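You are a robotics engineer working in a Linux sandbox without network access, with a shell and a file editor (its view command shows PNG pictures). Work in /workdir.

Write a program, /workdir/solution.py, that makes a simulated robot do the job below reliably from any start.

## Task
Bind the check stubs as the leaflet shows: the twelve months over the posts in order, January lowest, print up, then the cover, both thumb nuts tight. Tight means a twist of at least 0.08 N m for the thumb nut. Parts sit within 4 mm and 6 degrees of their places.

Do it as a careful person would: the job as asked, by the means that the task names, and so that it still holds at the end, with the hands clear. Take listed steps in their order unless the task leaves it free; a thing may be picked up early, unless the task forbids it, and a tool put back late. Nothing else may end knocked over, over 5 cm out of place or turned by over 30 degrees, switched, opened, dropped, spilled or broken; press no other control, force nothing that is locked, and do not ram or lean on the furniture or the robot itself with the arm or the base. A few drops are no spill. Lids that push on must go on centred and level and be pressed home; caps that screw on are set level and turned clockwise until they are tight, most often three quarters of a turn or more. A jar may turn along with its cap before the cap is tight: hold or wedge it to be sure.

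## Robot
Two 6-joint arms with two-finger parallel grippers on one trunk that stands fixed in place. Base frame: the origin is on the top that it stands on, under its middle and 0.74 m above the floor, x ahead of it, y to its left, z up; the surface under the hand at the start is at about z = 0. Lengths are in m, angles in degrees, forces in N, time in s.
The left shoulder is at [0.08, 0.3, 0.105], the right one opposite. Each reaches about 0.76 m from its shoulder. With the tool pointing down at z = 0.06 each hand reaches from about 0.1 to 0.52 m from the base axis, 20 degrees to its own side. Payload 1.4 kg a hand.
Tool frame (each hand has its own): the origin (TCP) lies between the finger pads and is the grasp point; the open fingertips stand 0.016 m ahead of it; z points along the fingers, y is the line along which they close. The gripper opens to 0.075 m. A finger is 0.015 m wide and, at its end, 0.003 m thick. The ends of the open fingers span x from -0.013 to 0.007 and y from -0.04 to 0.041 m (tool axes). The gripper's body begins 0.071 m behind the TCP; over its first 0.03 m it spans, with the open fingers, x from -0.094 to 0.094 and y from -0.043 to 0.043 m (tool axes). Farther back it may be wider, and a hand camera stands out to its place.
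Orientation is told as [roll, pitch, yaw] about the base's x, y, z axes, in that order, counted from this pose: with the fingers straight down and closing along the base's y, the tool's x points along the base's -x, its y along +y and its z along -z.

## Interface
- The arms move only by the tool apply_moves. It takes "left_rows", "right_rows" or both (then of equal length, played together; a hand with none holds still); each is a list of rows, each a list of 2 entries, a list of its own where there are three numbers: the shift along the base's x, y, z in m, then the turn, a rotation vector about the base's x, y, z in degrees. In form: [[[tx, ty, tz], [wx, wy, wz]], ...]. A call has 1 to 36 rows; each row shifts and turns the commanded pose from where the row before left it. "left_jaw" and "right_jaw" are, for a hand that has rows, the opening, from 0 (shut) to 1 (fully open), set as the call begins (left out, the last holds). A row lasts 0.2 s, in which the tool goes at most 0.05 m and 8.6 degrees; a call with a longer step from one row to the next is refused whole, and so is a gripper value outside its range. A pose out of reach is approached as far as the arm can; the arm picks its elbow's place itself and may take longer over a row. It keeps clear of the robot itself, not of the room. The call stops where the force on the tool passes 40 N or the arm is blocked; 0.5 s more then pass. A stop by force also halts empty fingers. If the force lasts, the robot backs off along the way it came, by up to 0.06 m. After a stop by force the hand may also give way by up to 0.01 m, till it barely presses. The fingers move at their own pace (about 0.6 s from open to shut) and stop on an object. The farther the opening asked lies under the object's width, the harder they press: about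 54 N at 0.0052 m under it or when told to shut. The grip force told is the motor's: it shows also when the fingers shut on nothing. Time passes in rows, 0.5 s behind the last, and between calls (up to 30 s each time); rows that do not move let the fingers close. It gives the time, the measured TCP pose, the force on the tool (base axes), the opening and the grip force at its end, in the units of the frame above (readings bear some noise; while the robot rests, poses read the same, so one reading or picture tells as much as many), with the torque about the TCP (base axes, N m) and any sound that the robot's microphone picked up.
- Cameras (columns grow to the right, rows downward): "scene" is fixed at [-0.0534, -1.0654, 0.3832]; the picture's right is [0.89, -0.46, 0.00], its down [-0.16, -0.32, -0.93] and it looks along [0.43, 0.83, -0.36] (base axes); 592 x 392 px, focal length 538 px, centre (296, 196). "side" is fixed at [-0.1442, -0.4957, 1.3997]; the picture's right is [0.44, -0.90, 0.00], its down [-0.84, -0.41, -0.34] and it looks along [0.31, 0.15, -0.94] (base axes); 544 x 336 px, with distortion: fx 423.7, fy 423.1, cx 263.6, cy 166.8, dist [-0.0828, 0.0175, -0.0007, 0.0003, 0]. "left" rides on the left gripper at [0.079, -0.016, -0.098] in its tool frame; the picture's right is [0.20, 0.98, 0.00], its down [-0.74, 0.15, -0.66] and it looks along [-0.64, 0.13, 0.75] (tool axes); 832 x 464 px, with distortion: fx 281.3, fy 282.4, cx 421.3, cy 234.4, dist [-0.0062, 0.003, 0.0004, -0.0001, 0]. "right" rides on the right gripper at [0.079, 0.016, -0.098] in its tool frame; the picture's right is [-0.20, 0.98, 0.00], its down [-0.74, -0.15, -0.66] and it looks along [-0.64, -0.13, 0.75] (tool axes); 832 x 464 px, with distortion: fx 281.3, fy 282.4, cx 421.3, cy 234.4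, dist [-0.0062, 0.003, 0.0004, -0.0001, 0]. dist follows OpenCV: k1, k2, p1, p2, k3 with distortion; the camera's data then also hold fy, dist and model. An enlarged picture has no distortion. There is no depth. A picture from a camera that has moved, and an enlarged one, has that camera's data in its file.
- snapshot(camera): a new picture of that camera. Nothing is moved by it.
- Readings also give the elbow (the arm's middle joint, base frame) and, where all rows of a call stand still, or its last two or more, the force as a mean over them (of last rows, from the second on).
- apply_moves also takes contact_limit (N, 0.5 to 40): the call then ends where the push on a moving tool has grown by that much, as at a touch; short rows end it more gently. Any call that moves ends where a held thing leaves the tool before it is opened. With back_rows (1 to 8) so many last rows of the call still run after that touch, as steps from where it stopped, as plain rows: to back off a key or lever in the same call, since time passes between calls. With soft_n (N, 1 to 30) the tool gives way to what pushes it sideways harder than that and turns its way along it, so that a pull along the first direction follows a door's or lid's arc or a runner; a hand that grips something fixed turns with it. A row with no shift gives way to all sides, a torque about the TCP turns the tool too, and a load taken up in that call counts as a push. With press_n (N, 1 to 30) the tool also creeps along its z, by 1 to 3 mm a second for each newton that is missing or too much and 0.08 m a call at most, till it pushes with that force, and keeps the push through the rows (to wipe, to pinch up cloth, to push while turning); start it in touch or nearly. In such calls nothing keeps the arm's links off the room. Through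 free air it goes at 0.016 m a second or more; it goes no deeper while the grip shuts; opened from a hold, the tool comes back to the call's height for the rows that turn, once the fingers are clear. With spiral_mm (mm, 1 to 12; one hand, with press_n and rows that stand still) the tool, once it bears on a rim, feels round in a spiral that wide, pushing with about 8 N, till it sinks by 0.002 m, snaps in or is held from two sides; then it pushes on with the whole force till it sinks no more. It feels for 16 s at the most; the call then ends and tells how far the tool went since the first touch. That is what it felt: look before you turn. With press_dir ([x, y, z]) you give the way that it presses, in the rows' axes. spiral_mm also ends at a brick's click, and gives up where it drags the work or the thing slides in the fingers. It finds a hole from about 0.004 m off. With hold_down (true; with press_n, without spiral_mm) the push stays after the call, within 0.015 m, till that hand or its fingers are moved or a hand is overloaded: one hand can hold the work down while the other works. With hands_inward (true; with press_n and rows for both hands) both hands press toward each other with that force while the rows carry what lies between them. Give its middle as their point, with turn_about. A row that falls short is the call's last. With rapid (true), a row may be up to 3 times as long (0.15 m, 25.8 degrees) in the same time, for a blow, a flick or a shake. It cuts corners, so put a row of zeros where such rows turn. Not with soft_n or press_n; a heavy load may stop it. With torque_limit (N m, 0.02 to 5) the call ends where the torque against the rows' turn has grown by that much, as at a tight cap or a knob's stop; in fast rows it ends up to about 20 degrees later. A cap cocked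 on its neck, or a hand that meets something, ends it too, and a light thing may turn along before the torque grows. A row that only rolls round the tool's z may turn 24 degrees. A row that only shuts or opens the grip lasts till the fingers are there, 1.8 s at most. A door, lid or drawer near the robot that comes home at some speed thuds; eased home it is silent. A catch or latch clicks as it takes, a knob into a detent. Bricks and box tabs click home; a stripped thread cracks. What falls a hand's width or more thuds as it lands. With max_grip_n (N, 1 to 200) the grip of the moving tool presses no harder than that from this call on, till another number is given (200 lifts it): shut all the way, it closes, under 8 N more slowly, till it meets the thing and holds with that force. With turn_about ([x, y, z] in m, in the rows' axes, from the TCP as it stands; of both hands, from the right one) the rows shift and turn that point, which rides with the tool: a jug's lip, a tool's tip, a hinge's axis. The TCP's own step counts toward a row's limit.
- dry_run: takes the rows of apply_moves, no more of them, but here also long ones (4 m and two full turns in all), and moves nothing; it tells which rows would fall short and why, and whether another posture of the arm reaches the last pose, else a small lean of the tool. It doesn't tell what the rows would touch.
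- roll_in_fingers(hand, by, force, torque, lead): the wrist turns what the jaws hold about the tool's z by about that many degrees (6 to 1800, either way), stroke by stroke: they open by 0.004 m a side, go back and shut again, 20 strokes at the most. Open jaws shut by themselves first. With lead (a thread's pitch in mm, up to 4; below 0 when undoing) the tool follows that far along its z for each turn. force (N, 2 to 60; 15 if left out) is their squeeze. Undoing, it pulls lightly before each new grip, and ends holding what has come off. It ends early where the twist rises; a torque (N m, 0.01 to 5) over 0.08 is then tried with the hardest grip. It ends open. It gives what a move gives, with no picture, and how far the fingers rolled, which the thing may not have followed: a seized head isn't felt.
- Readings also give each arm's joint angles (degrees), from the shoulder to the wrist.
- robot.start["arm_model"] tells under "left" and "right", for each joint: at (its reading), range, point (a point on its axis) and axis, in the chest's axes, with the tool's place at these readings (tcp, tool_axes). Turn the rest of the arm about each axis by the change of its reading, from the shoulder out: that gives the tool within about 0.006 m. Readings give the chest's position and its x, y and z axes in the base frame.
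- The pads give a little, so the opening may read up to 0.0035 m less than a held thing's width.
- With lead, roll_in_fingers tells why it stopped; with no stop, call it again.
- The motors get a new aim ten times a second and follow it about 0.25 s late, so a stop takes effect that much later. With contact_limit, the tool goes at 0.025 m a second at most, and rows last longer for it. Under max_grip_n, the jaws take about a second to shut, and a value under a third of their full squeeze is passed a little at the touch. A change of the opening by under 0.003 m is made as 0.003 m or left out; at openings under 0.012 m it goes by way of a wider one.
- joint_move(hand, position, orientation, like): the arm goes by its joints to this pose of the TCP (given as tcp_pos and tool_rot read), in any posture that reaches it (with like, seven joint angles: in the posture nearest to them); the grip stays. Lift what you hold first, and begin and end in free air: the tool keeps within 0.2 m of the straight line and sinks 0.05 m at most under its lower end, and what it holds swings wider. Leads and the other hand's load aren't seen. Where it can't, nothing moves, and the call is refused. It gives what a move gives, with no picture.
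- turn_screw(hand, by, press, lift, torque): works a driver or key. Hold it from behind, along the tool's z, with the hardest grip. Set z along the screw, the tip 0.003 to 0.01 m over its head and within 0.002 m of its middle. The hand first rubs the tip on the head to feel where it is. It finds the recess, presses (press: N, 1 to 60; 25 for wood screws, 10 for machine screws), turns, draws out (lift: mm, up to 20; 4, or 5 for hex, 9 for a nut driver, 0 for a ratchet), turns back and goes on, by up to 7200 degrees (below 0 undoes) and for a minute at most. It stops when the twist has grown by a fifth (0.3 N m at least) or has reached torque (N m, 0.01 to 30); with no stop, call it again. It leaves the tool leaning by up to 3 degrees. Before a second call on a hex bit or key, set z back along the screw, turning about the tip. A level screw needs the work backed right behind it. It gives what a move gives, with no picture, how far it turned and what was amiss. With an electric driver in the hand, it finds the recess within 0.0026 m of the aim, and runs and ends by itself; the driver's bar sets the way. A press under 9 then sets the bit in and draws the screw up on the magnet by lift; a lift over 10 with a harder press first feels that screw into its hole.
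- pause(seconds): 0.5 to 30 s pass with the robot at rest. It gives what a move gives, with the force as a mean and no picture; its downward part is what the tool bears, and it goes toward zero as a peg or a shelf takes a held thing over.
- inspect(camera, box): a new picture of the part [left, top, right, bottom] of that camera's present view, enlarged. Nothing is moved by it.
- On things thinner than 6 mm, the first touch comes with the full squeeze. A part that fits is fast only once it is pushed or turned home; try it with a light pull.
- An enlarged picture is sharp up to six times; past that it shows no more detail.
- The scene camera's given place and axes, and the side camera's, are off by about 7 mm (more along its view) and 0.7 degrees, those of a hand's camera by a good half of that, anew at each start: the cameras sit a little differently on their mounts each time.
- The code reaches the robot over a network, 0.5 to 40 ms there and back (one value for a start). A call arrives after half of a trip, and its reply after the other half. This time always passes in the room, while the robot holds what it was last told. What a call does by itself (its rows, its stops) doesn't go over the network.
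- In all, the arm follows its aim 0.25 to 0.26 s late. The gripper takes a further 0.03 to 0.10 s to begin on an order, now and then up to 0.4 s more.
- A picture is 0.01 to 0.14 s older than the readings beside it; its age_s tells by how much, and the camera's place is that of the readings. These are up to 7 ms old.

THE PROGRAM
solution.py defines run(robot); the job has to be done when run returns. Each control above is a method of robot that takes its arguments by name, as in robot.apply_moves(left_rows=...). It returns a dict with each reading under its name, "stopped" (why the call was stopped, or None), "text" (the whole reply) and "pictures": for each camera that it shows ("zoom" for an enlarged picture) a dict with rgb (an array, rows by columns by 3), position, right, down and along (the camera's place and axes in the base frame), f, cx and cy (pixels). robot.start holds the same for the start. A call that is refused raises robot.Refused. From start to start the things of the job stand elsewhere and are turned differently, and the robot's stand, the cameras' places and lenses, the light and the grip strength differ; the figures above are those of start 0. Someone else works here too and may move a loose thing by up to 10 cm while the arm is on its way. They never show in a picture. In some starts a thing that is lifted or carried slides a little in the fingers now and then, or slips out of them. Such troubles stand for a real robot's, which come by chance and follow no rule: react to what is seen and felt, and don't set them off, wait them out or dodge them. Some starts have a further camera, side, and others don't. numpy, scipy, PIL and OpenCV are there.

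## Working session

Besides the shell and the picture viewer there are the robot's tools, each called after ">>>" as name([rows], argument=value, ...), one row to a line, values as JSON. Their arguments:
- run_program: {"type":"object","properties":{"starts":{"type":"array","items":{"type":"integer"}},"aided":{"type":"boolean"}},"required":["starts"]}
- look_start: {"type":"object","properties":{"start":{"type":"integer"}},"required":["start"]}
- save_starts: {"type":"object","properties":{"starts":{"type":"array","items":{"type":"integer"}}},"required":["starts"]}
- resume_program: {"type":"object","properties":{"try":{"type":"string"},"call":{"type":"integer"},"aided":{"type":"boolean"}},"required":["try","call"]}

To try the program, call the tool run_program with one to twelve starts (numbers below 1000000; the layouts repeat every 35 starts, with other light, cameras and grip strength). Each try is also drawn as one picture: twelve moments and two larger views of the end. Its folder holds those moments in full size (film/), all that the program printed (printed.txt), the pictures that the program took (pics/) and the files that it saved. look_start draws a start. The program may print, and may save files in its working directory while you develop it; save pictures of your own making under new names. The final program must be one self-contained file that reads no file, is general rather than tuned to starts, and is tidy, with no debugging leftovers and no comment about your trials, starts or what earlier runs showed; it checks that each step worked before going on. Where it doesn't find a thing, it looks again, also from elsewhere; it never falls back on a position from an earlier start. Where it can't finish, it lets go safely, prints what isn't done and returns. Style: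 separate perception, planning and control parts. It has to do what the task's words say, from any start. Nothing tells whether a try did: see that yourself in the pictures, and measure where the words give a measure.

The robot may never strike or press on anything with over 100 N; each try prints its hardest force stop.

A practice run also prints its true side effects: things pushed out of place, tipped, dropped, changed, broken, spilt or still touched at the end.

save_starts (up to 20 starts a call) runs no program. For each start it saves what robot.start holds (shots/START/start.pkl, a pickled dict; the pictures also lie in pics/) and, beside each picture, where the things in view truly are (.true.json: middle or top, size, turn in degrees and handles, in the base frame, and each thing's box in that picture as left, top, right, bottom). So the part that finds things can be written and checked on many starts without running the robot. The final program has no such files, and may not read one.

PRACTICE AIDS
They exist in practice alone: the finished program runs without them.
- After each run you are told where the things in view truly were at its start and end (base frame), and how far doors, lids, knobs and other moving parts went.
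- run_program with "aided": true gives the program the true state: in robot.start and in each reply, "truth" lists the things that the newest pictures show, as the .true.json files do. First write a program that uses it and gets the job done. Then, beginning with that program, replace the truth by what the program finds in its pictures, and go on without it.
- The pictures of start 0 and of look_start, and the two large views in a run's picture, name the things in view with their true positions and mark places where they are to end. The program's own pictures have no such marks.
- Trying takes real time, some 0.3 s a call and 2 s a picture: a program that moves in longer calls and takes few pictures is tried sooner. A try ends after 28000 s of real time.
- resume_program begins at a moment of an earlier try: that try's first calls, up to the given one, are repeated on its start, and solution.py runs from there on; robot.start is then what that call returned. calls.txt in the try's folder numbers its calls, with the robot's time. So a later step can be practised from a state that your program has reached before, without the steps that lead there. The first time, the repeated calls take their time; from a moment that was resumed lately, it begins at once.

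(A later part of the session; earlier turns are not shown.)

>>> run_program(starts=[275,276,278,272,274,245,254,260,262,264,269,253], aided=false)

```text
start 275: the program ran to its end; ended at 1093 s after 789 calls; force stops 0; side effects: none; picture: runs/029_start275/film.png
truly, at the start (base frame, m): stub file middle [0.32, -0.045, 0.081], turned -90.0 degrees; january stub pad middle [0.329, -0.307, 0.011], turned -160.0 degrees; february stub pad middle [0.255, -0.192, 0.011], turned -93.0 degrees; march stub pad middle [0.445, -0.192, 0.011], turned -90.0 degrees; april stub pad middle [0.35, 0.102, 0.011], turned -86.0 degrees; may stub pad middle [0.213, 0.209, 0.011], turned 19.0 degrees; june stub pad middle [0.445, 0.102, 0.011], turned -88.0 degrees; july stub pad middle [0.184, -0.314, 0.009], turned 96.0 degrees; august stub pad middle [0.445, -0.328, 0.011], turned -90.0 degrees; september stub pad middle [0.35, -0.192, 0.011], turned -86.0 degrees; october stub pad middle [0.2, 0.078, 0.011], turned -148.0 degrees; november stub pad middle [0.445, 0.238, 0.011], turned -88.0 degrees; december stub pad middle [0.35, 0.238, 0.011], turned -93.0 degrees; stub file cover middle [0.471, -0.027, 0.01], turned 92.0 degrees; thumb nut middle [0.242, -0.108, 0.013], turned -73.0 degrees; thumb nut middle [0.091, -0.138, 0.007], turned -155.0 degrees
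truly, at the end (base frame, m): stub file middle [0.321, -0.045, 0.081], turned -90.0 degrees; january stub pad middle [0.321, -0.045, 0.023], turned -91.0 degrees; february stub pad middle [0.321, -0.045, 0.033], turned -90.0 degrees; march stub pad middle [0.321, -0.046, 0.043], turned -89.0 degrees; april stub pad middle [0.32, -0.044, 0.053], turned -90.0 degrees; may stub pad middle [0.321, -0.045, 0.063], turned -90.0 degrees; june stub pad middle [0.321, -0.044, 0.072], turned -90.0 degrees; july stub pad middle [0.321, -0.044, 0.082], turned -90.0 degrees; august stub pad middle [0.321, -0.044, 0.092], turned -91.0 degrees; september stub pad middle [0.321, -0.044, 0.102], turned -91.0 degrees; october stub pad middle [0.321, -0.045, 0.112], turned -91.0 degrees; november stub pad middle [0.32, -0.044, 0.122], turned -91.0 degrees; december stub pad middle [0.321, -0.044, 0.132], turned -90.0 degrees; stub file cover middle [0.321, -0.045, 0.141], turned -90.0 degrees; thumb nut middle [0.335, -0.08, 0.154], turned -133.0 degrees; thumb nut middle [0.335, -0.01, 0.154], turned -43.0 degrees

start 276: the program ran to its end; ended at 1093 s after 766 calls; force stops 0; side effects: none; picture: runs/029_start276/film.png
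truly, at the start (base frame, m): stub file middle [0.32, 0.155, 0.081], turned -90.0 degrees; january stub pad middle [0.35, -0.128, 0.011], turned -88.0 degrees; february stub pad middle [0.255, 0.008, 0.011], turned -93.0 degrees; march stub pad middle [0.445, 0.008, 0.011], turned -90.0 degrees; april stub pad middle [0.35, 0.302, 0.011], turned -86.0 degrees; may stub pad middle [0.244, 0.463, 0.011], turned 38.0 degrees; june stub pad middle [0.493, 0.315, 0.011], turned 34.0 degrees; july stub pad middle [0.173, -0.08, 0.008], turned -101.0 degrees; august stub pad middle [0.445, -0.128, 0.011], turned -90.0 degrees; september stub pad middle [0.35, 0.008, 0.011], turned -86.0 degrees; october stub pad middle [0.19, 0.334, 0.01], turned -17.0 degrees; november stub pad middle [0.459, 0.436, 0.011], turned 130.0 degrees; december stub pad middle [0.35, 0.438, 0.011], turned -93.0 degrees; stub file cover middle [0.462, 0.141, 0.01], turned -80.0 degrees; thumb nut middle [0.111, 0.028, 0.007], turned -110.0 degrees; thumb nut middle [0.215, 0.225, 0.013], turned -176.0 degrees
truly, at the end (base frame, m): stub file middle [0.32, 0.155, 0.081], turned -90.0 degrees; january stub pad middle [0.32, 0.156, 0.023], turned -90.0 degrees; february stub pad middle [0.32, 0.155, 0.033], turned -90.0 degrees; march stub pad middle [0.321, 0.155, 0.043], turned -91.0 degrees; april stub pad middle [0.319, 0.155, 0.053], turned -90.0 degrees; may stub pad middle [0.321, 0.155, 0.063], turned -90.0 degrees; june stub pad middle [0.321, 0.155, 0.072], turned -90.0 degrees; july stub pad middle [0.32, 0.155, 0.082], turned -90.0 degrees; august stub pad middle [0.321, 0.154, 0.092], turned -90.0 degrees; september stub pad middle [0.32, 0.156, 0.102], turned -91.0 degrees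; october stub pad middle [0.319, 0.156, 0.112], turned -90.0 degrees; november stub pad middle [0.32, 0.156, 0.122], turned -90.0 degrees; december stub pad middle [0.319, 0.155, 0.132], turned -90.0 degrees; stub file cover middle [0.32, 0.155, 0.141], turned -90.0 degrees; thumb nut middle [0.334, 0.19, 0.154], turned -44.0 degrees; thumb nut middle [0.334, 0.12, 0.154], turned -76.0 degrees

start 278: the program ran to its end; ended at 1065 s after 785 calls; force stops 0; side effects: none; picture: runs/029_start278/film.png
truly, at the start (base frame, m): stub file middle [0.32, -0.145, 0.081], turned -90.0 degrees; january stub pad middle [0.35, -0.428, 0.011], turned -88.0 degrees; february stub pad middle [0.206, -0.308, 0.011], turned -166.0 degrees; march stub pad middle [0.445, -0.292, 0.011], turned -90.0 degrees; april stub pad middle [0.322, 0.016, 0.011], turned -93.0 degrees; may stub pad middle [0.255, 0.138, 0.011], turned -92.0 degrees; june stub pad middle [0.481, -0.002, 0.011], turned 99.0 degrees; july stub pad middle [0.206, -0.446, 0.011], turned -106.0 degrees; august stub pad middle [0.445, -0.428, 0.011], turned -90.0 degrees; september stub pad middle [0.35, -0.292, 0.011], turned -86.0 degrees; october stub pad middle [0.109, 0.081, 0.005], turned 178.0 degrees; november stub pad middle [0.455, 0.154, 0.011], turned 21.0 degrees; december stub pad middle [0.35, 0.138, 0.011], turned -93.0 degrees; stub file cover middle [0.445, -0.145, 0.01], turned -92.0 degrees; thumb nut middle [0.233, -0.161, 0.013], turned 122.0 degrees; thumb nut middle [0.195, -0.051, 0.007], turned 82.0 degrees
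truly, at the end (base frame, m): stub file middle [0.32, -0.145, 0.081], turned -90.0 degrees; january stub pad middle [0.32, -0.145, 0.023], turned -90.0 degrees; february stub pad middle [0.32, -0.145, 0.033], turned -90.0 degrees; march stub pad middle [0.32, -0.145, 0.043], turned -90.0 degrees; april stub pad middle [0.321, -0.145, 0.053], turned -90.0 degrees; may stub pad middle [0.32, -0.144, 0.063], turned -91.0 degrees; june stub pad middle [0.321, -0.145, 0.072], turned -90.0 degrees; july stub pad middle [0.32, -0.145, 0.082], turned -90.0 degrees; august stub pad middle [0.321, -0.145, 0.092], turned -90.0 degrees; september stub pad middle [0.321, -0.144, 0.102], turned -90.0 degrees; october stub pad middle [0.32, -0.144, 0.112], turned -90.0 degrees; november stub pad middle [0.321, -0.144, 0.122], turned -91.0 degrees; december stub pad middle [0.321, -0.144, 0.132], turned -90.0 degrees; stub file cover middle [0.321, -0.145, 0.141], turned -90.0 degrees; thumb nut middle [0.334, -0.18, 0.154], turned 75.0 degrees; thumb nut middle [0.334, -0.11, 0.154], turned -177.0 degrees

start 272: the program ran to its end; ended at 1189 s after 876 calls; force stops 0; side effects: none; picture: runs/029_start272/film.png
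truly, at the start (base frame, m): stub file middle [0.332, -0.033, 0.081], turned -86.0 degrees; january stub pad middle [0.35, -0.328, 0.011], turned -88.0 degrees; february stub pad middle [0.239, -0.212, 0.011], turned -162.0 degrees; march stub pad middle [0.445, -0.192, 0.011], turned -90.0 degrees; april stub pad middle [0.35, 0.102, 0.011], turned -86.0 degrees; may stub pad middle [0.239, 0.233, 0.011], turned -3.0 degrees; june stub pad middle [0.445, 0.102, 0.011], turned -88.0 degrees; july stub pad middle [0.213, -0.337, 0.011], turned -161.0 degrees; august stub pad middle [0.462, -0.321, 0.011], turned -110.0 degrees; september stub pad middle [0.35, -0.192, 0.011], turned -86.0 degrees; october stub pad middle [0.227, 0.111, 0.011], turned -52.0 degrees; november stub pad middle [0.432, 0.268, 0.011], turned 101.0 degrees; december stub pad middle [0.35, 0.238, 0.011], turned -93.0 degrees; stub file cover middle [0.445, -0.045, 0.01], turned -92.0 degrees; thumb nut middle [0.108, -0.14, 0.007], turned 73.0 degrees; thumb nut middle [0.218, -0.071, 0.013], turned -166.0 degrees
truly, at the end (base frame, m): stub file middle [0.332, -0.033, 0.081], turned -86.0 degrees; january stub pad middle [0.333, -0.032, 0.023], turned -86.0 degrees; february stub pad middle [0.332, -0.034, 0.033], turned -86.0 degrees; march stub pad middle [0.333, -0.032, 0.043], turned -86.0 degrees; april stub pad middle [0.332, -0.032, 0.053], turned -86.0 degrees; may stub pad middle [0.332, -0.032, 0.063], turned -86.0 degrees; june stub pad middle [0.332, -0.032, 0.072], turned -86.0 degrees; july stub pad middle [0.333, -0.032, 0.082], turned -86.0 degrees; august stub pad middle [0.333, -0.032, 0.092], turned -86.0 degrees; september stub pad middle [0.333, -0.032, 0.102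], turned -86.0 degrees; october stub pad middle [0.332, -0.032, 0.112], turned -86.0 degrees; november stub pad middle [0.333, -0.032, 0.122], turned -86.0 degrees; december stub pad middle [0.333, -0.032, 0.132], turned -86.0 degrees; stub file cover middle [0.333, -0.032, 0.141], turned -86.0 degrees; thumb nut middle [0.349, -0.067, 0.154], turned 156.0 degrees; thumb nut middle [0.344, 0.003, 0.154], turned -159.0 degrees

start 274: the program ran to its end; ended at 1167 s after 796 calls; force stops 0; side effects: none; picture: runs/029_start274/film.png
truly, at the start (base frame, m): stub file middle [0.32, -0.045, 0.081], turned -90.0 degrees; january stub pad middle [0.35, -0.328, 0.011], turned -88.0 degrees; february stub pad middle [0.116, -0.151, 0.005], turned -118.0 degrees; march stub pad middle [0.445, -0.192, 0.011], turned -90.0 degrees; april stub pad middle [0.35, 0.102, 0.011], turned -86.0 degrees; may stub pad middle [0.075, 0.152, 0.005], turned 19.0 degrees; june stub pad middle [0.496, 0.063, 0.011], turned 15.0 degrees; july stub pad middle [0.183, -0.336, 0.009], turned -160.0 degrees; august stub pad middle [0.445, -0.328, 0.011], turned -90.0 degrees; september stub pad middle [0.35, -0.192, 0.011], turned -86.0 degrees; october stub pad middle [0.255, 0.102, 0.011], turned -92.0 degrees; november stub pad middle [0.472, 0.225, 0.011], turned 164.0 degrees; december stub pad middle [0.348, 0.267, 0.011], turned 71.0 degrees; stub file cover middle [0.445, -0.045, 0.01], turned -92.0 degrees; thumb nut middle [0.246, -0.052, 0.013], turned 73.0 degrees; thumb nut middle [0.197, -0.022, 0.01], turned 75.0 degrees
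truly, at the end (base frame, m): stub file middle [0.322, -0.045, 0.081], turned -91.0 degrees; january stub pad middle [0.322, -0.045, 0.023], turned -90.0 degrees; february stub pad middle [0.322, -0.045, 0.033], turned -90.0 degrees; march stub pad middle [0.322, -0.045, 0.043], turned -90.0 degrees; april stub pad middle [0.321, -0.044, 0.053], turned -90.0 degrees; may stub pad middle [0.321, -0.045, 0.063], turned -91.0 degrees; june stub pad middle [0.322, -0.044, 0.072], turned -91.0 degrees; july stub pad middle [0.322, -0.044, 0.082], turned -91.0 degrees; august stub pad middle [0.322, -0.045, 0.092], turned -91.0 degrees; september stub pad middle [0.322, -0.044, 0.102], turned -91.0 degrees; october stub pad middle [0.322, -0.045, 0.112], turned -90.0 degrees; november stub pad middle [0.322, -0.045, 0.122], turned -90.0 degrees; december stub pad middle [0.322, -0.045, 0.132], turned -90.0 degrees; stub file cover middle [0.322, -0.045, 0.141], turned -90.0 degrees; thumb nut middle [0.336, -0.01, 0.154], turned -179.0 degrees; thumb nut middle [0.335, -0.08, 0.154], turned 15.0 degrees

start 245: the program ran to its end; ended at 853 s after 627 calls; force stops 0; side effects: none; picture: runs/029_start245/film.png
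truly, at the start (base frame, m): stub file middle [0.27, -0.295, 0.081], turned -90.0 degrees; january stub pad middle [0.281, -0.579, 0.011], turned 81.0 degrees; february stub pad middle [0.169, -0.427, 0.011], turned 168.0 degrees; march stub pad middle [0.395, -0.442, 0.011], turned -90.0 degrees; april stub pad middle [0.321, -0.149, 0.011], turned -175.0 degrees; may stub pad middle [0.205, -0.012, 0.011], turned -92.0 degrees; june stub pad middle [0.45, -0.094, 0.01], turned 106.0 degrees; july stub pad middle [0.148, -0.552, 0.01], turned 65.0 degrees; august stub pad middle [0.395, -0.578, 0.011], turned -90.0 degrees; september stub pad middle [0.3, -0.442, 0.011], turned -86.0 degrees; october stub pad middle [0.148, -0.143, 0.01], turned 124.0 degrees; november stub pad middle [0.421, 0.021, 0.011], turned 170.0 degrees; december stub pad middle [0.3, -0.012, 0.011], turned -93.0 degrees; stub file cover middle [0.369, -0.295, 0.01], turned 89.0 degrees; thumb nut middle [0.202, -0.341, 0.013], turned -61.0 degrees; thumb nut middle [0.061, -0.468, 0.007], turned 63.0 degrees
truly, at the end (base frame, m): stub file middle [0.27, -0.295, 0.081], turned -90.0 degrees; january stub pad middle [0.27, -0.295, 0.023], turned -90.0 degrees; february stub pad middle [0.27, -0.295, 0.033], turned -90.0 degrees; march stub pad middle [0.27, -0.295, 0.043], turned -90.0 degrees; april stub pad middle [0.271, -0.295, 0.053], turned -90.0 degrees; may stub pad middle [0.271, -0.295, 0.063], turned -90.0 degrees; june stub pad middle [0.27, -0.294, 0.072], turned -91.0 degrees; july stub pad middle [0.27, -0.294, 0.082], turned -90.0 degrees; august stub pad middle [0.27, -0.296, 0.092], turned -90.0 degrees; september stub pad middle [0.27, -0.295, 0.102], turned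 -90.0 degrees; october stub pad middle [0.269, -0.295, 0.112], turned -90.0 degrees; november stub pad middle [0.269, -0.295, 0.122], turned -90.0 degrees; december stub pad middle [0.27, -0.296, 0.132], turned -90.0 degrees; stub file cover middle [0.269, -0.296, 0.141], turned -90.0 degrees; thumb nut middle [0.202, -0.341, 0.013], turned -62.0 degrees; thumb nut middle [0.284, -0.26, 0.154], turned 137.0 degrees
Giving up: the arm was stopped on its way. Not done: second nut.

start 254: the program ran to its end; ended at 1196 s after 847 calls; force stops 0; side effects: none; picture: runs/029_start254/film.png
truly, at the start (base frame, m): stub file middle [0.32, -0.045, 0.081], turned -90.0 degrees; january stub pad middle [0.35, -0.328, 0.011], turned -88.0 degrees; february stub pad middle [0.122, -0.129, 0.005], turned -111.0 degrees; march stub pad middle [0.445, -0.192, 0.011], turned -90.0 degrees; april stub pad middle [0.35, 0.102, 0.011], turned -86.0 degrees; may stub pad middle [0.194, 0.257, 0.01], turned 6.0 degrees; june stub pad middle [0.436, 0.1, 0.011], turned 96.0 degrees; july stub pad middle [0.194, -0.339, 0.01], turned -78.0 degrees; august stub pad middle [0.445, -0.328, 0.011], turned -90.0 degrees; september stub pad middle [0.35, -0.192, 0.011], turned -86.0 degrees; october stub pad middle [0.255, 0.102, 0.011], turned -92.0 degrees; november stub pad middle [0.445, 0.238, 0.011], turned -88.0 degrees; december stub pad middle [0.35, 0.203, 0.011], turned 1.0 degrees; stub file cover middle [0.41, -0.048, 0.01], turned -88.0 degrees; thumb nut middle [0.237, -0.045, 0.013], turned 41.0 degrees; thumb nut middle [0.236, -0.231, 0.013], turned 93.0 degrees
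truly, at the end (base frame, m): stub file middle [0.321, -0.045, 0.081], turned -90.0 degrees; january stub pad middle [0.321, -0.044, 0.023], turned -90.0 degrees; february stub pad middle [0.321, -0.044, 0.033], turned -90.0 degrees; march stub pad middle [0.32, -0.044, 0.043], turned -90.0 degrees; april stub pad middle [0.321, -0.044, 0.053], turned -90.0 degrees; may stub pad middle [0.321, -0.045, 0.063], turned -90.0 degrees; june stub pad middle [0.321, -0.046, 0.072], turned -90.0 degrees; july stub pad middle [0.321, -0.044, 0.082], turned -90.0 degrees; august stub pad middle [0.321, -0.044, 0.092], turned -90.0 degrees; september stub pad middle [0.322, -0.045, 0.102], turned -90.0 degrees; october stub pad middle [0.321, -0.045, 0.112], turned -91.0 degrees; november stub pad middle [0.322, -0.044, 0.122], turned -90.0 degrees; december stub pad middle [0.321, -0.044, 0.132], turned -90.0 degrees; stub file cover middle [0.322, -0.044, 0.141], turned -90.0 degrees; thumb nut middle [0.335, -0.08, 0.154], turned 62.0 degrees; thumb nut middle [0.335, -0.01, 0.154], turned -163.0 degrees

start 260: the program ran to its end; ended at 1185 s after 831 calls; force stops 0; side effects: none; picture: runs/029_start260/film.png
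truly, at the start (base frame, m): stub file middle [0.283, 0.18, 0.081], turned 176.0 degrees; january stub pad middle [0.3, -0.078, 0.011], turned -88.0 degrees; february stub pad middle [0.183, 0.065, 0.011], turned -134.0 degrees; march stub pad middle [0.395, 0.058, 0.011], turned -90.0 degrees; april stub pad middle [0.3, 0.352, 0.011], turned -86.0 degrees; may stub pad middle [0.045, 0.444, 0.005], turned -159.0 degrees; june stub pad middle [0.441, 0.343, 0.011], turned -50.0 degrees; july stub pad middle [0.177, -0.057, 0.011], turned -165.0 degrees; august stub pad middle [0.395, -0.078, 0.011], turned -90.0 degrees; september stub pad middle [0.3, 0.058, 0.011], turned -86.0 degrees; october stub pad middle [0.206, 0.424, 0.011], turned -101.0 degrees; november stub pad middle [0.395, 0.488, 0.011], turned -88.0 degrees; december stub pad middle [0.287, 0.514, 0.011], turned 91.0 degrees; stub file cover middle [0.395, 0.205, 0.01], turned -92.0 degrees; thumb nut middle [0.22, 0.289, 0.013], turned -165.0 degrees; thumb nut middle [0.091, 0.062, 0.007], turned -178.0 degrees
truly, at the end (base frame, m): stub file middle [0.283, 0.18, 0.081], turned 176.0 degrees; january stub pad middle [0.283, 0.18, 0.023], turned 176.0 degrees; february stub pad middle [0.283, 0.18, 0.033], turned 176.0 degrees; march stub pad middle [0.284, 0.18, 0.043], turned 176.0 degrees; april stub pad middle [0.284, 0.18, 0.053], turned 176.0 degrees; may stub pad middle [0.284, 0.18, 0.063], turned 176.0 degrees; june stub pad middle [0.283, 0.18, 0.072], turned 176.0 degrees; july stub pad middle [0.283, 0.179, 0.082], turned 176.0 degrees; august stub pad middle [0.283, 0.179, 0.092], turned 176.0 degrees; september stub pad middle [0.283, 0.18, 0.102], turned 176.0 degrees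; october stub pad middle [0.283, 0.179, 0.112], turned 176.0 degrees; november stub pad middle [0.283, 0.18, 0.122], turned 176.0 degrees; december stub pad middle [0.283, 0.18, 0.132], turned 177.0 degrees; stub file cover middle [0.283, 0.179, 0.141], turned 176.0 degrees; thumb nut middle [0.317, 0.163, 0.154], turned -60.0 degrees; thumb nut middle [0.247, 0.168, 0.154], turned -125.0 degrees

start 262: the program ran to its end; ended at 675 s after 487 calls; force stops 0; side effects: none; picture: runs/029_start262/film.png
truly, at the start (base frame, m): stub file middle [0.276, 0.202, 0.081], turned -95.0 degrees; january stub pad middle [0.3, -0.078, 0.011], turned -88.0 degrees; february stub pad middle [0.027, 0.128, 0.005], turned -19.0 degrees; march stub pad middle [0.395, 0.058, 0.011], turned -90.0 degrees; april stub pad middle [0.3, 0.352, 0.011], turned -86.0 degrees; may stub pad middle [0.192, 0.519, 0.011], turned -40.0 degrees; june stub pad middle [0.453, 0.356, 0.01], turned -26.0 degrees; july stub pad middle [0.124, -0.076, 0.009], turned -23.0 degrees; august stub pad middle [0.395, -0.078, 0.011], turned -90.0 degrees; september stub pad middle [0.3, 0.058, 0.011], turned -86.0 degrees; october stub pad middle [0.193, 0.327, 0.011], turned -13.0 degrees; november stub pad middle [0.395, 0.488, 0.011], turned -88.0 degrees; december stub pad middle [0.3, 0.488, 0.011], turned -93.0 degrees; stub file cover middle [0.395, 0.205, 0.01], turned -92.0 degrees; thumb nut middle [0.144, 0.262, 0.007], turned -39.0 degrees; thumb nut middle [0.186, 0.207, 0.013], turned 155.0 degrees
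truly, at the end (base frame, m): stub file middle [0.276, 0.202, 0.081], turned -95.0 degrees; january stub pad middle [0.276, 0.201, 0.023], turned -95.0 degrees; february stub pad middle [0.276, 0.201, 0.033], turned -95.0 degrees; march stub pad middle [0.276, 0.201, 0.043], turned -95.0 degrees; april stub pad middle [0.276, 0.201, 0.053], turned -95.0 degrees; may stub pad middle [0.276, 0.201, 0.063], turned -95.0 degrees; june stub pad middle [0.276, 0.201, 0.072], turned -96.0 degrees; july stub pad middle [0.276, 0.201, 0.082], turned -95.0 degrees; august stub pad middle [0.276, 0.201, 0.092], turned -95.0 degrees; september stub pad middle [0.275, 0.201, 0.102], turned -95.0 degrees; october stub pad middle [0.275, 0.201, 0.112], turned -95.0 degrees; november stub pad middle [0.275, 0.202, 0.122], turned -95.0 degrees; december stub pad middle [0.276, 0.202, 0.132], turned -95.0 degrees; stub file cover middle [0.275, 0.202, 0.141], turned -96.0 degrees; thumb nut middle [0.144, 0.262, 0.007], turned -39.0 degrees; thumb nut middle [0.186, 0.207, 0.013], turned 154.0 degrees
Giving up: the arm was stopped on its way. Not done: first nut, second nut.

start 264: the program ran to its end; ended at 1264 s after 965 calls; force stops 0; side effects: none; picture: runs/029_start264/film.png
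truly, at the start (base frame, m): stub file middle [0.32, -0.145, 0.081], turned -90.0 degrees; january stub pad middle [0.35, -0.428, 0.011], turned -88.0 degrees; february stub pad middle [0.255, -0.292, 0.011], turned -93.0 degrees; march stub pad middle [0.445, -0.292, 0.011], turned -90.0 degrees; april stub pad middle [0.35, 0.002, 0.011], turned -86.0 degrees; may stub pad middle [0.262, 0.057, 0.011], turned -90.0 degrees; june stub pad middle [0.469, 0.045, 0.011], turned -1.0 degrees; july stub pad middle [0.173, -0.406, 0.009], turned 159.0 degrees; august stub pad middle [0.445, -0.428, 0.011], turned -90.0 degrees; september stub pad middle [0.35, -0.292, 0.011], turned -86.0 degrees; october stub pad middle [0.099, 0.031, 0.005], turned 96.0 degrees; november stub pad middle [0.456, 0.145, 0.011], turned 98.0 degrees; december stub pad middle [0.35, 0.138, 0.011], turned -93.0 degrees; stub file cover middle [0.436, -0.135, 0.01], turned -7.0 degrees; thumb nut middle [0.147, -0.276, 0.007], turned -1.0 degrees; thumb nut middle [0.283, -0.053, 0.013], turned 92.0 degrees
truly, at the end (base frame, m): stub file middle [0.321, -0.145, 0.081], turned -90.0 degrees; january stub pad middle [0.321, -0.146, 0.023], turned -90.0 degrees; february stub pad middle [0.321, -0.145, 0.033], turned -90.0 degrees; march stub pad middle [0.32, -0.145, 0.043], turned -90.0 degrees; april stub pad middle [0.321, -0.145, 0.053], turned -90.0 degrees; may stub pad middle [0.32, -0.145, 0.063], turned -90.0 degrees; june stub pad middle [0.322, -0.145, 0.072], turned -90.0 degrees; july stub pad middle [0.321, -0.144, 0.082], turned -90.0 degrees; august stub pad middle [0.321, -0.145, 0.092], turned -90.0 degrees; september stub pad middle [0.321, -0.145, 0.102], turned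 -90.0 degrees; october stub pad middle [0.321, -0.144, 0.112], turned -91.0 degrees; november stub pad middle [0.322, -0.145, 0.122], turned -90.0 degrees; december stub pad middle [0.321, -0.144, 0.132], turned -90.0 degrees; stub file cover middle [0.321, -0.145, 0.141], turned -90.0 degrees; thumb nut middle [0.335, -0.18, 0.154], turned 78.0 degrees; thumb nut middle [0.335, -0.11, 0.154], turned 152.0 degrees

start 269: the program ran to its end; ended at 1127 s after 830 calls; force stops 0; side effects: none; picture: runs/029_start269/film.png
truly, at the start (base frame, m): stub file middle [0.32, -0.245, 0.081], turned -90.0 degrees; january stub pad middle [0.35, -0.528, 0.011], turned -88.0 degrees; february stub pad middle [0.163, -0.417, 0.009], turned 159.0 degrees; march stub pad middle [0.445, -0.392, 0.011], turned -90.0 degrees; april stub pad middle [0.35, -0.098, 0.011], turned -86.0 degrees; may stub pad middle [0.103, 0.049, 0.005], turned 72.0 degrees; june stub pad middle [0.445, -0.098, 0.011], turned -88.0 degrees; july stub pad middle [0.234, -0.548, 0.011], turned -15.0 degrees; august stub pad middle [0.445, -0.528, 0.011], turned -90.0 degrees; september stub pad middle [0.35, -0.392, 0.011], turned -86.0 degrees; october stub pad middle [0.219, -0.086, 0.011], turned 31.0 degrees; november stub pad middle [0.47, 0.02, 0.011], turned 149.0 degrees; december stub pad middle [0.35, 0.038, 0.011], turned -93.0 degrees; stub file cover middle [0.438, -0.216, 0.01], turned 30.0 degrees; thumb nut middle [0.217, -0.322, 0.013], turned 47.0 degrees; thumb nut middle [0.282, -0.345, 0.013], turned 61.0 degrees
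truly, at the end (base frame, m): stub file middle [0.32, -0.245, 0.081], turned -90.0 degrees; january stub pad middle [0.32, -0.246, 0.023], turned -90.0 degrees; february stub pad middle [0.32, -0.246, 0.033], turned -91.0 degrees; march stub pad middle [0.321, -0.246, 0.043], turned -91.0 degrees; april stub pad middle [0.321, -0.246, 0.053], turned -91.0 degrees; may stub pad middle [0.32, -0.245, 0.063], turned -90.0 degrees; june stub pad middle [0.321, -0.245, 0.072], turned -90.0 degrees; july stub pad middle [0.32, -0.246, 0.082], turned -90.0 degrees; august stub pad middle [0.321, -0.246, 0.092], turned -90.0 degrees; september stub pad middle [0.32, -0.245, 0.102], turned -91.0 degrees; october stub pad middle [0.32, -0.246, 0.112], turned -90.0 degrees; november stub pad middle [0.321, -0.246, 0.122], turned -90.0 degrees; december stub pad middle [0.321, -0.245, 0.132], turned -90.0 degrees; stub file cover middle [0.32, -0.245, 0.141], turned -91.0 degrees; thumb nut middle [0.334, -0.281, 0.154], turned 153.0 degrees; thumb nut middle [0.335, -0.211, 0.154], turned 62.0 degrees

start 253: the program ran to its end; ended at 1212 s after 878 calls; force stops 0; side effects: none; picture: runs/029_start253/film.png
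truly, at the start (base frame, m): stub file middle [0.32, -0.045, 0.081], turned -90.0 degrees; january stub pad middle [0.35, -0.328, 0.011], turned -88.0 degrees; february stub pad middle [0.197, -0.224, 0.01], turned -166.0 degrees; march stub pad middle [0.445, -0.192, 0.011], turned -90.0 degrees; april stub pad middle [0.321, 0.097, 0.011], turned -20.0 degrees; may stub pad middle [0.199, 0.235, 0.01], turned -1.0 degrees; june stub pad middle [0.445, 0.102, 0.011], turned -88.0 degrees; july stub pad middle [0.19, -0.341, 0.009], turned -79.0 degrees; august stub pad middle [0.445, -0.328, 0.011], turned -90.0 degrees; september stub pad middle [0.35, -0.192, 0.011], turned -86.0 degrees; october stub pad middle [0.186, 0.132, 0.009], turned 180.0 degrees; november stub pad middle [0.465, 0.219, 0.011], turned -149.0 degrees; december stub pad middle [0.35, 0.238, 0.011], turned -93.0 degrees; stub file cover middle [0.449, -0.009, 0.01], turned 2.0 degrees; thumb nut middle [0.251, -0.086, 0.013], turned 161.0 degrees; thumb nut middle [0.135, -0.142, 0.007], turned 88.0 degrees
truly, at the end (base frame, m): stub file middle [0.321, -0.045, 0.081], turned -90.0 degrees; january stub pad middle [0.322, -0.045, 0.023], turned -90.0 degrees; february stub pad middle [0.322, -0.045, 0.033], turned -90.0 degrees; march stub pad middle [0.321, -0.045, 0.043], turned -90.0 degrees; april stub pad middle [0.322, -0.044, 0.053], turned -90.0 degrees; may stub pad middle [0.322, -0.046, 0.063], turned -90.0 degrees; june stub pad middle [0.322, -0.046, 0.072], turned -90.0 degrees; july stub pad middle [0.322, -0.046, 0.082], turned -90.0 degrees; august stub pad middle [0.321, -0.045, 0.092], turned -90.0 degrees; september stub pad middle [0.322, -0.045, 0.102],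 turned -90.0 degrees; october stub pad middle [0.321, -0.044, 0.112], turned -90.0 degrees; november stub pad middle [0.322, -0.046, 0.122], turned -90.0 degrees; december stub pad middle [0.322, -0.045, 0.132], turned -90.0 degrees; stub file cover middle [0.322, -0.045, 0.141], turned -89.0 degrees; thumb nut middle [0.335, -0.01, 0.154], turned 166.0 degrees; thumb nut middle [0.335, -0.08, 0.154], turned 32.0 degrees
```

```bash
cd /workdir; ls runs/029_start245 | head; tail -n 50 runs/029_start245/calls.txt | cut -c1-260; echo; tail -n 50 runs/029_start262/calls.txt | cut -c1-260
```

```text
calls.txt
film
film.png
pics
printed.txt
solution.py
578 795.0 s apply_moves
579 796.4 s apply_moves
580 797.5 s apply_moves
581 799.0 s apply_moves
582 800.3 s apply_moves
583 801.5 s apply_moves
584 802.4 s apply_moves
585 803.7 s apply_moves
586 805.0 s apply_moves
587 806.6 s apply_moves
588 806.6 s snapshot
589 806.9 s inspect
590 807.6 s apply_moves
591 808.9 s apply_moves
592 809.9 s apply_moves
593 810.8 s apply_moves
594 812.0 s apply_moves
595 813.4 s apply_moves
596 814.6 s apply_moves
597 816.1 s apply_moves
598 817.4 s apply_moves
599 818.5 s apply_moves
600 820.1 s apply_moves
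601 821.3 s apply_moves
602 822.5 s apply_moves
603 824.0 s apply_moves
604 825.3 s apply_moves
605 826.2 s apply_moves
606 827.7 s apply_moves
607 829.0 s apply_moves
608 830.8 s apply_moves
609 830.8 s snapshot
610 831.0 s inspect
611 831.8 s apply_moves
612 833.1 s apply_moves
613 834.1 s apply_moves
614 835.5 s apply_moves
615 836.9 s apply_moves
616 838.0 s apply_moves
617 838.8 s apply_moves
618 840.2 s apply_moves
619 841.5 s apply_moves
620 842.7 s apply_moves
621 844.2 s apply_moves
622 845.4 s apply_moves
623 846.5 s apply_moves
624 848.3 s apply_moves
625 849.7 s apply_moves
626 851.4 s apply_moves
627 852.9 s apply_moves

438 565.2 s apply_moves
439 565.3 s snapshot
440 565.5 s inspect
441 571.4 s apply_moves
442 572.3 s apply_moves
443 575.1 s apply_moves
444 576.5 s apply_moves
445 577.9 s apply_moves
446 578.8 s apply_moves
447 580.6 s apply_moves
448 582.1 s apply_moves
449 586.9 s apply_moves
450 588.3 s apply_moves
451 589.8 s apply_moves
452 594.3 s apply_moves
453 595.5 s apply_moves
454 597.1 s apply_moves
455 601.3 s apply_moves
456 602.7 s apply_moves
457 604.2 s apply_moves
458 609.1 s apply_moves
459 610.4 s apply_moves
460 612.0 s apply_moves
461 612.9 s apply_moves
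462 614.1 s apply_moves
463 615.7 s apply_moves
464 620.1 s apply_moves
465 621.5 s apply_moves
466 623.1 s apply_moves
467 627.9 s apply_moves
468 629.2 s apply_moves
469 630.7 s apply_moves
470 635.4 s apply_moves
471 636.8 s apply_moves
472 638.3 s apply_moves
473 642.9 s apply_moves
474 644.2 s apply_moves
475 645.6 s apply_moves
476 646.5 s apply_moves
477 647.8 s apply_moves
478 649.2 s apply_moves
479 653.7 s apply_moves
480 655.4 s apply_moves
481 656.8 s apply_moves
482 661.4 s apply_moves
483 663.0 s apply_moves
484 664.4 s apply_moves
485 669.8 s apply_moves
486 671.2 s apply_moves
487 675.4 s apply_moves
```

```bash
cd /workdir; cat src/60_arm.py; sed -n 1,110p src/62_worker.py
```

```text
# ================================================================ control

ROW_SHIFT, ROW_TURN, ROWS_PER_CALL = 40 * MM, 7.5 * DEG, 36
STILL = [[0.0, 0.0, 0.0], [0.0, 0.0, 0.0]]


class Setback(Exception):
    """A step has not worked out."""


def pressing(force):
    """The options that keep a tool bearing down through a move."""
    return {"press_n": force, "press_dir": [0.0, 0.0, -1.0]} if force else {}


def rows_between(poses):
    shifts = np.diff(poses[:, :3, 3], axis=0)
    spins = rotation_vector(poses[1:, :3, :3] @ np.swapaxes(poses[:-1, :3, :3], 1, 2))
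    return np.stack([shifts, spins / DEG], 1)


class Arm:
    """Moves one arm. Paths are arrays of joint readings; poses are true poses, as far as they are known."""
    LEASH = 15 * MM

    def __init__(self, robot, hand, belief):
        self.robot, self.hand, self.belief = robot, hand, belief
        self.model = belief.models[hand]
        self.note(robot.start)

    def note(self, reply, passed=()):
        self.q = self.model.linkage.joints(read_pose(reply, self.hand))
        self.reply, self.opening = reply, reply[self.hand + "_width"]
        self.belief.moved(self.hand, [*passed, self.q])

    @property
    def tool(self):
        return self.model.forward(self.q)

    @property
    def camera(self):
        return self.tool @ self.model.mount

    def send(self, rows, **options):
        try:
            return self.robot.apply_moves(**{self.hand + "_rows": rows}, **options)
        except self.robot.Refused as refusal:
            raise Setback(f"a move was refused: {refusal}") from refusal

    def paced(self, path, pace):
        """The path cut into rows, with a gentle beginning and end."""
        fine = np.vstack([np.linspace(a, b, 12, endpoint=False) for a, b in zip(path, path[1:])] + [path[-1]])
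        sizes = np.linalg.norm(rows_between(self.model.linkage.forward(fine)), axis=2) / [ROW_SHIFT, ROW_TURN / DEG]
        marks = np.r_[0, np.cumsum(np.maximum(sizes.max(1), np.abs(np.diff(fine, axis=0)).max(1) / (10 * DEG)))]
        for count in itertools.count(1):
            speeds = np.minimum(1, 0.4 * np.minimum(np.arange(count), np.arange(count)[::-1]) + 0.3)
            if pace * speeds.sum() >= marks[-1]:
                break
        wanted = np.r_[0, np.cumsum(speeds)] / speeds.sum() * marks[-1]
        return np.column_stack([np.interp(wanted, marks, joint) for joint in fine.T])

    def follow(self, path, pace=1.0, **limits):
        """Goes from where the arm is through the postures of the path; tells whether nothing stopped it."""
        if np.isnan(path).any():
            return False
        path = self.paced(np.array([self.q, *path]), pace)
        rows = rows_between(self.model.linkage.forward(path)).tolist()
        for first in range(0, len(rows), ROWS_PER_CALL):
            reply = self.send(rows[first:first + ROWS_PER_CALL], **limits)
            cut_short = reply["stopped"] or "out of reach" in reply["text"]
            self.note(reply, () if cut_short else path[first + 1:first + ROWS_PER_CALL][:-3])
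            if cut_short:
                return False
        return True

    def line(self, goal, pace=0.5, **limits):
        """Takes the tool straight to a pose."""
        return self.follow(self.model.joints(between(self.tool, goal))[1:], pace, **limits)

    def rise(self, height, spare=2 * MM):
        """Lifts the tool to a height. That may take several goes, as pressing leaves the arm's aim far below it."""
        for _ in range(4):
            if self.tool[2, 3] < height - spare:
                self.line(raised(height - self.tool[2, 3]) @ self.tool)

    def swing(self, axis, angle, **limits):
        """Turns the tool clockwise about the z axis of a frame."""
        turned = np.array([flat_pose(0, 0, 0, -share * angle) for share in np.linspace(0, 1, 25)[1:]])
        return self.follow(self.model.joints(axis @ turned @ inverse(axis) @ self.tool), **limits)

    def press(self, force):
        """Lets the tool sink until it bears down with that force."""
        self.note(self.send([STILL] * 10, **pressing(force)))

    def miss(self, goal):
        """How far the tool is from a pose; a turn counts by what it does at a leaf's holes."""
        step = difference(self.tool, goal)
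        return norm(step[:3]) + norm(step[3:]) * 35 * MM

    def settle(self, goal, tolerance=0.8 * MM, attempts=5):
        """Corrects for friction and sag until the tool is at the pose, but does not force it there."""
        corrected = 0.0
        for _ in range(attempts):
            corrected += math.dist(self.tool[:3, 3], goal[:3, 3])
            if self.miss(goal) < tolerance or corrected > self.LEASH:
                break
            self.line(goal)
        return self.miss(goal) < tolerance

    def set_jaws(self, opening, force=200):
        jaw = {self.hand + "_jaw": float(np.clip(opening / FULL_OPENING, 0, 1))}
        self.note(self.send([STILL], max_grip_n=force, **jaw))
class Worker:
    """The skills that all steps share: looking, searching, travelling, taking up and setting down.

    One arm works at a time, while the other is parked.
    """
    LIFTED = (0, 15, 55, 80, 0, 0)
    CONTACT = 14.0
    LEAF_SQUEEZE, NUT_SQUEEZE = 20.0, 45.0
    SLIDING_PRESS = 4.0
    CLOSE_UP = 50 * MM

    def __init__(self, robot):
        self.robot = robot
        self.belief = Belief({hand: ArmModel(robot.start, hand) for hand in HANDS})
        self.scene = Scene(self.belief)
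        self.arms = {hand: Arm(robot, hand, self.belief) for hand in HANDS}
        self.viewpoints = {hand: Viewpoints(self.arms[hand].model, robot.start["pictures"][hand]) for hand in HANDS}
        self.arm = self.arms[HANDS[0]]

    # ---- travelling

    def router(self, hand=None):
        arm = self.arms[hand] if hand else self.arm
        return router_for(self.scene, arm.hand, arm.opening)

    def use(self, hand):
        if hand != self.arm.hand:
            self.park()
            self.arm = self.arms[hand]
        return self.arm

    def park(self):
        self.travel(posture(self.arm.hand, PARKED))

    def travel(self, goal):
        """Takes the working arm to a posture, round all that is in the way."""
        route = self.router().route(self.arm.q, goal) if self.arm.model.linkage.margin(goal) > 0 else None
        if route is None:
            raise Setback("no way found for the arm")
        arrived = self.arm.follow(route)
        self.check_hold()
        if not arrived:
            self.disengage()
            raise Setback("the arm was stopped on its way")

    def disengage(self):
        """Takes a short step to where there is more room, trying until the robot allows one."""
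        steps = itertools.product((-15 * MM, 0, 15 * MM), repeat=3)
        tools = np.array([pose(step) @ self.arm.tool for step in steps if any(step)])
        for index in np.argsort(-self.router().gaps(np.nan_to_num(self.arm.model.joints(tools))))[:10]:
            if self.arm.line(tools[index], contact_limit=self.CONTACT):
                return

    def ease_to(self, tool):
        """Goes straight towards a pose until the tool meets something; tells whether it got there."""
        arrived = self.arm.line(tool, contact_limit=self.CONTACT)
        self.check_hold()
        return arrived

    def lower_to(self, tool):
        if not self.ease_to(tool) or self.arm.miss(tool) > 10 * MM:
            raise Setback("the hand was stopped on its way down")

    # ---- looking

    def picture(self, point=None, width=0.0):
        """A picture of the working hand's camera; with a point, enlarged to show that width around it."""
        arm, lens = self.arm, self.viewpoints[self.arm.hand].lens
        if point is None:
            picture = self.robot.snapshot(camera=arm.hand)["pictures"][arm.hand]
        else:
            local, size = carry(inverse(arm.camera), point), np.array([lens.width, lens.height])
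            half = size / 2 * np.clip(width / local[2] * lens.focal[1] / lens.height, 1 / 6, 1)
            middle = np.clip(lens.project(local), half, size - half)
            box = np.round(np.r_[middle - half, middle + half]).astype(int).tolist()
            picture = self.robot.inspect(camera=arm.hand, box=box)["pictures"]["zoom"]
        view = View(picture)
        hide_gripper(view, inverse(arm.model.mount), arm.opening)
        return Look(arm.hand, arm.q, view)

    def close_up(self, frame):
        return self.picture(nut_middle(frame), self.CLOSE_UP)

    def look(self, discover=False, strict=True):
        """Takes a picture and takes in all that it shows; gives it with the names of the things seen."""
        look, held = self.picture(), self.scene.held
        if held:
            if not self.scene.track_held(self.close_up(self.held_pose()) if held.name in NUTS else look) and strict:
                raise Setback(f"cannot see how {held.name} lies in the fingers")
            look.view.hide(corners_of(held.name, held.frame))
        seen = self.scene.observe(look, self.scene.discover(look) if discover else ())
        trace("saw", *sorted(name[:3] for name in seen))
        return look, seen

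    def free_hands(self):
        """The hands that may go looking, the working one first: it alone while it holds something."""
        return [self.arm.hand] + [hand for hand in HANDS if hand != self.arm.hand and not self.scene.held]

    def visit(self, hand, goal):
        """Goes to a viewpoint; tells whether there was a way."""
        self.use(hand)
        if self.router().route(self.arm.q, goal) is None:
            return False
        self.travel(goal)
        return True

    def sweep(self, count):
        """Goes with either hand in turn through postures that show the table, and pauses at each."""
        for hand in self.free_hands():
            for goal in list(self.viewpoints[hand].sweep(self.router(hand), count)):
```

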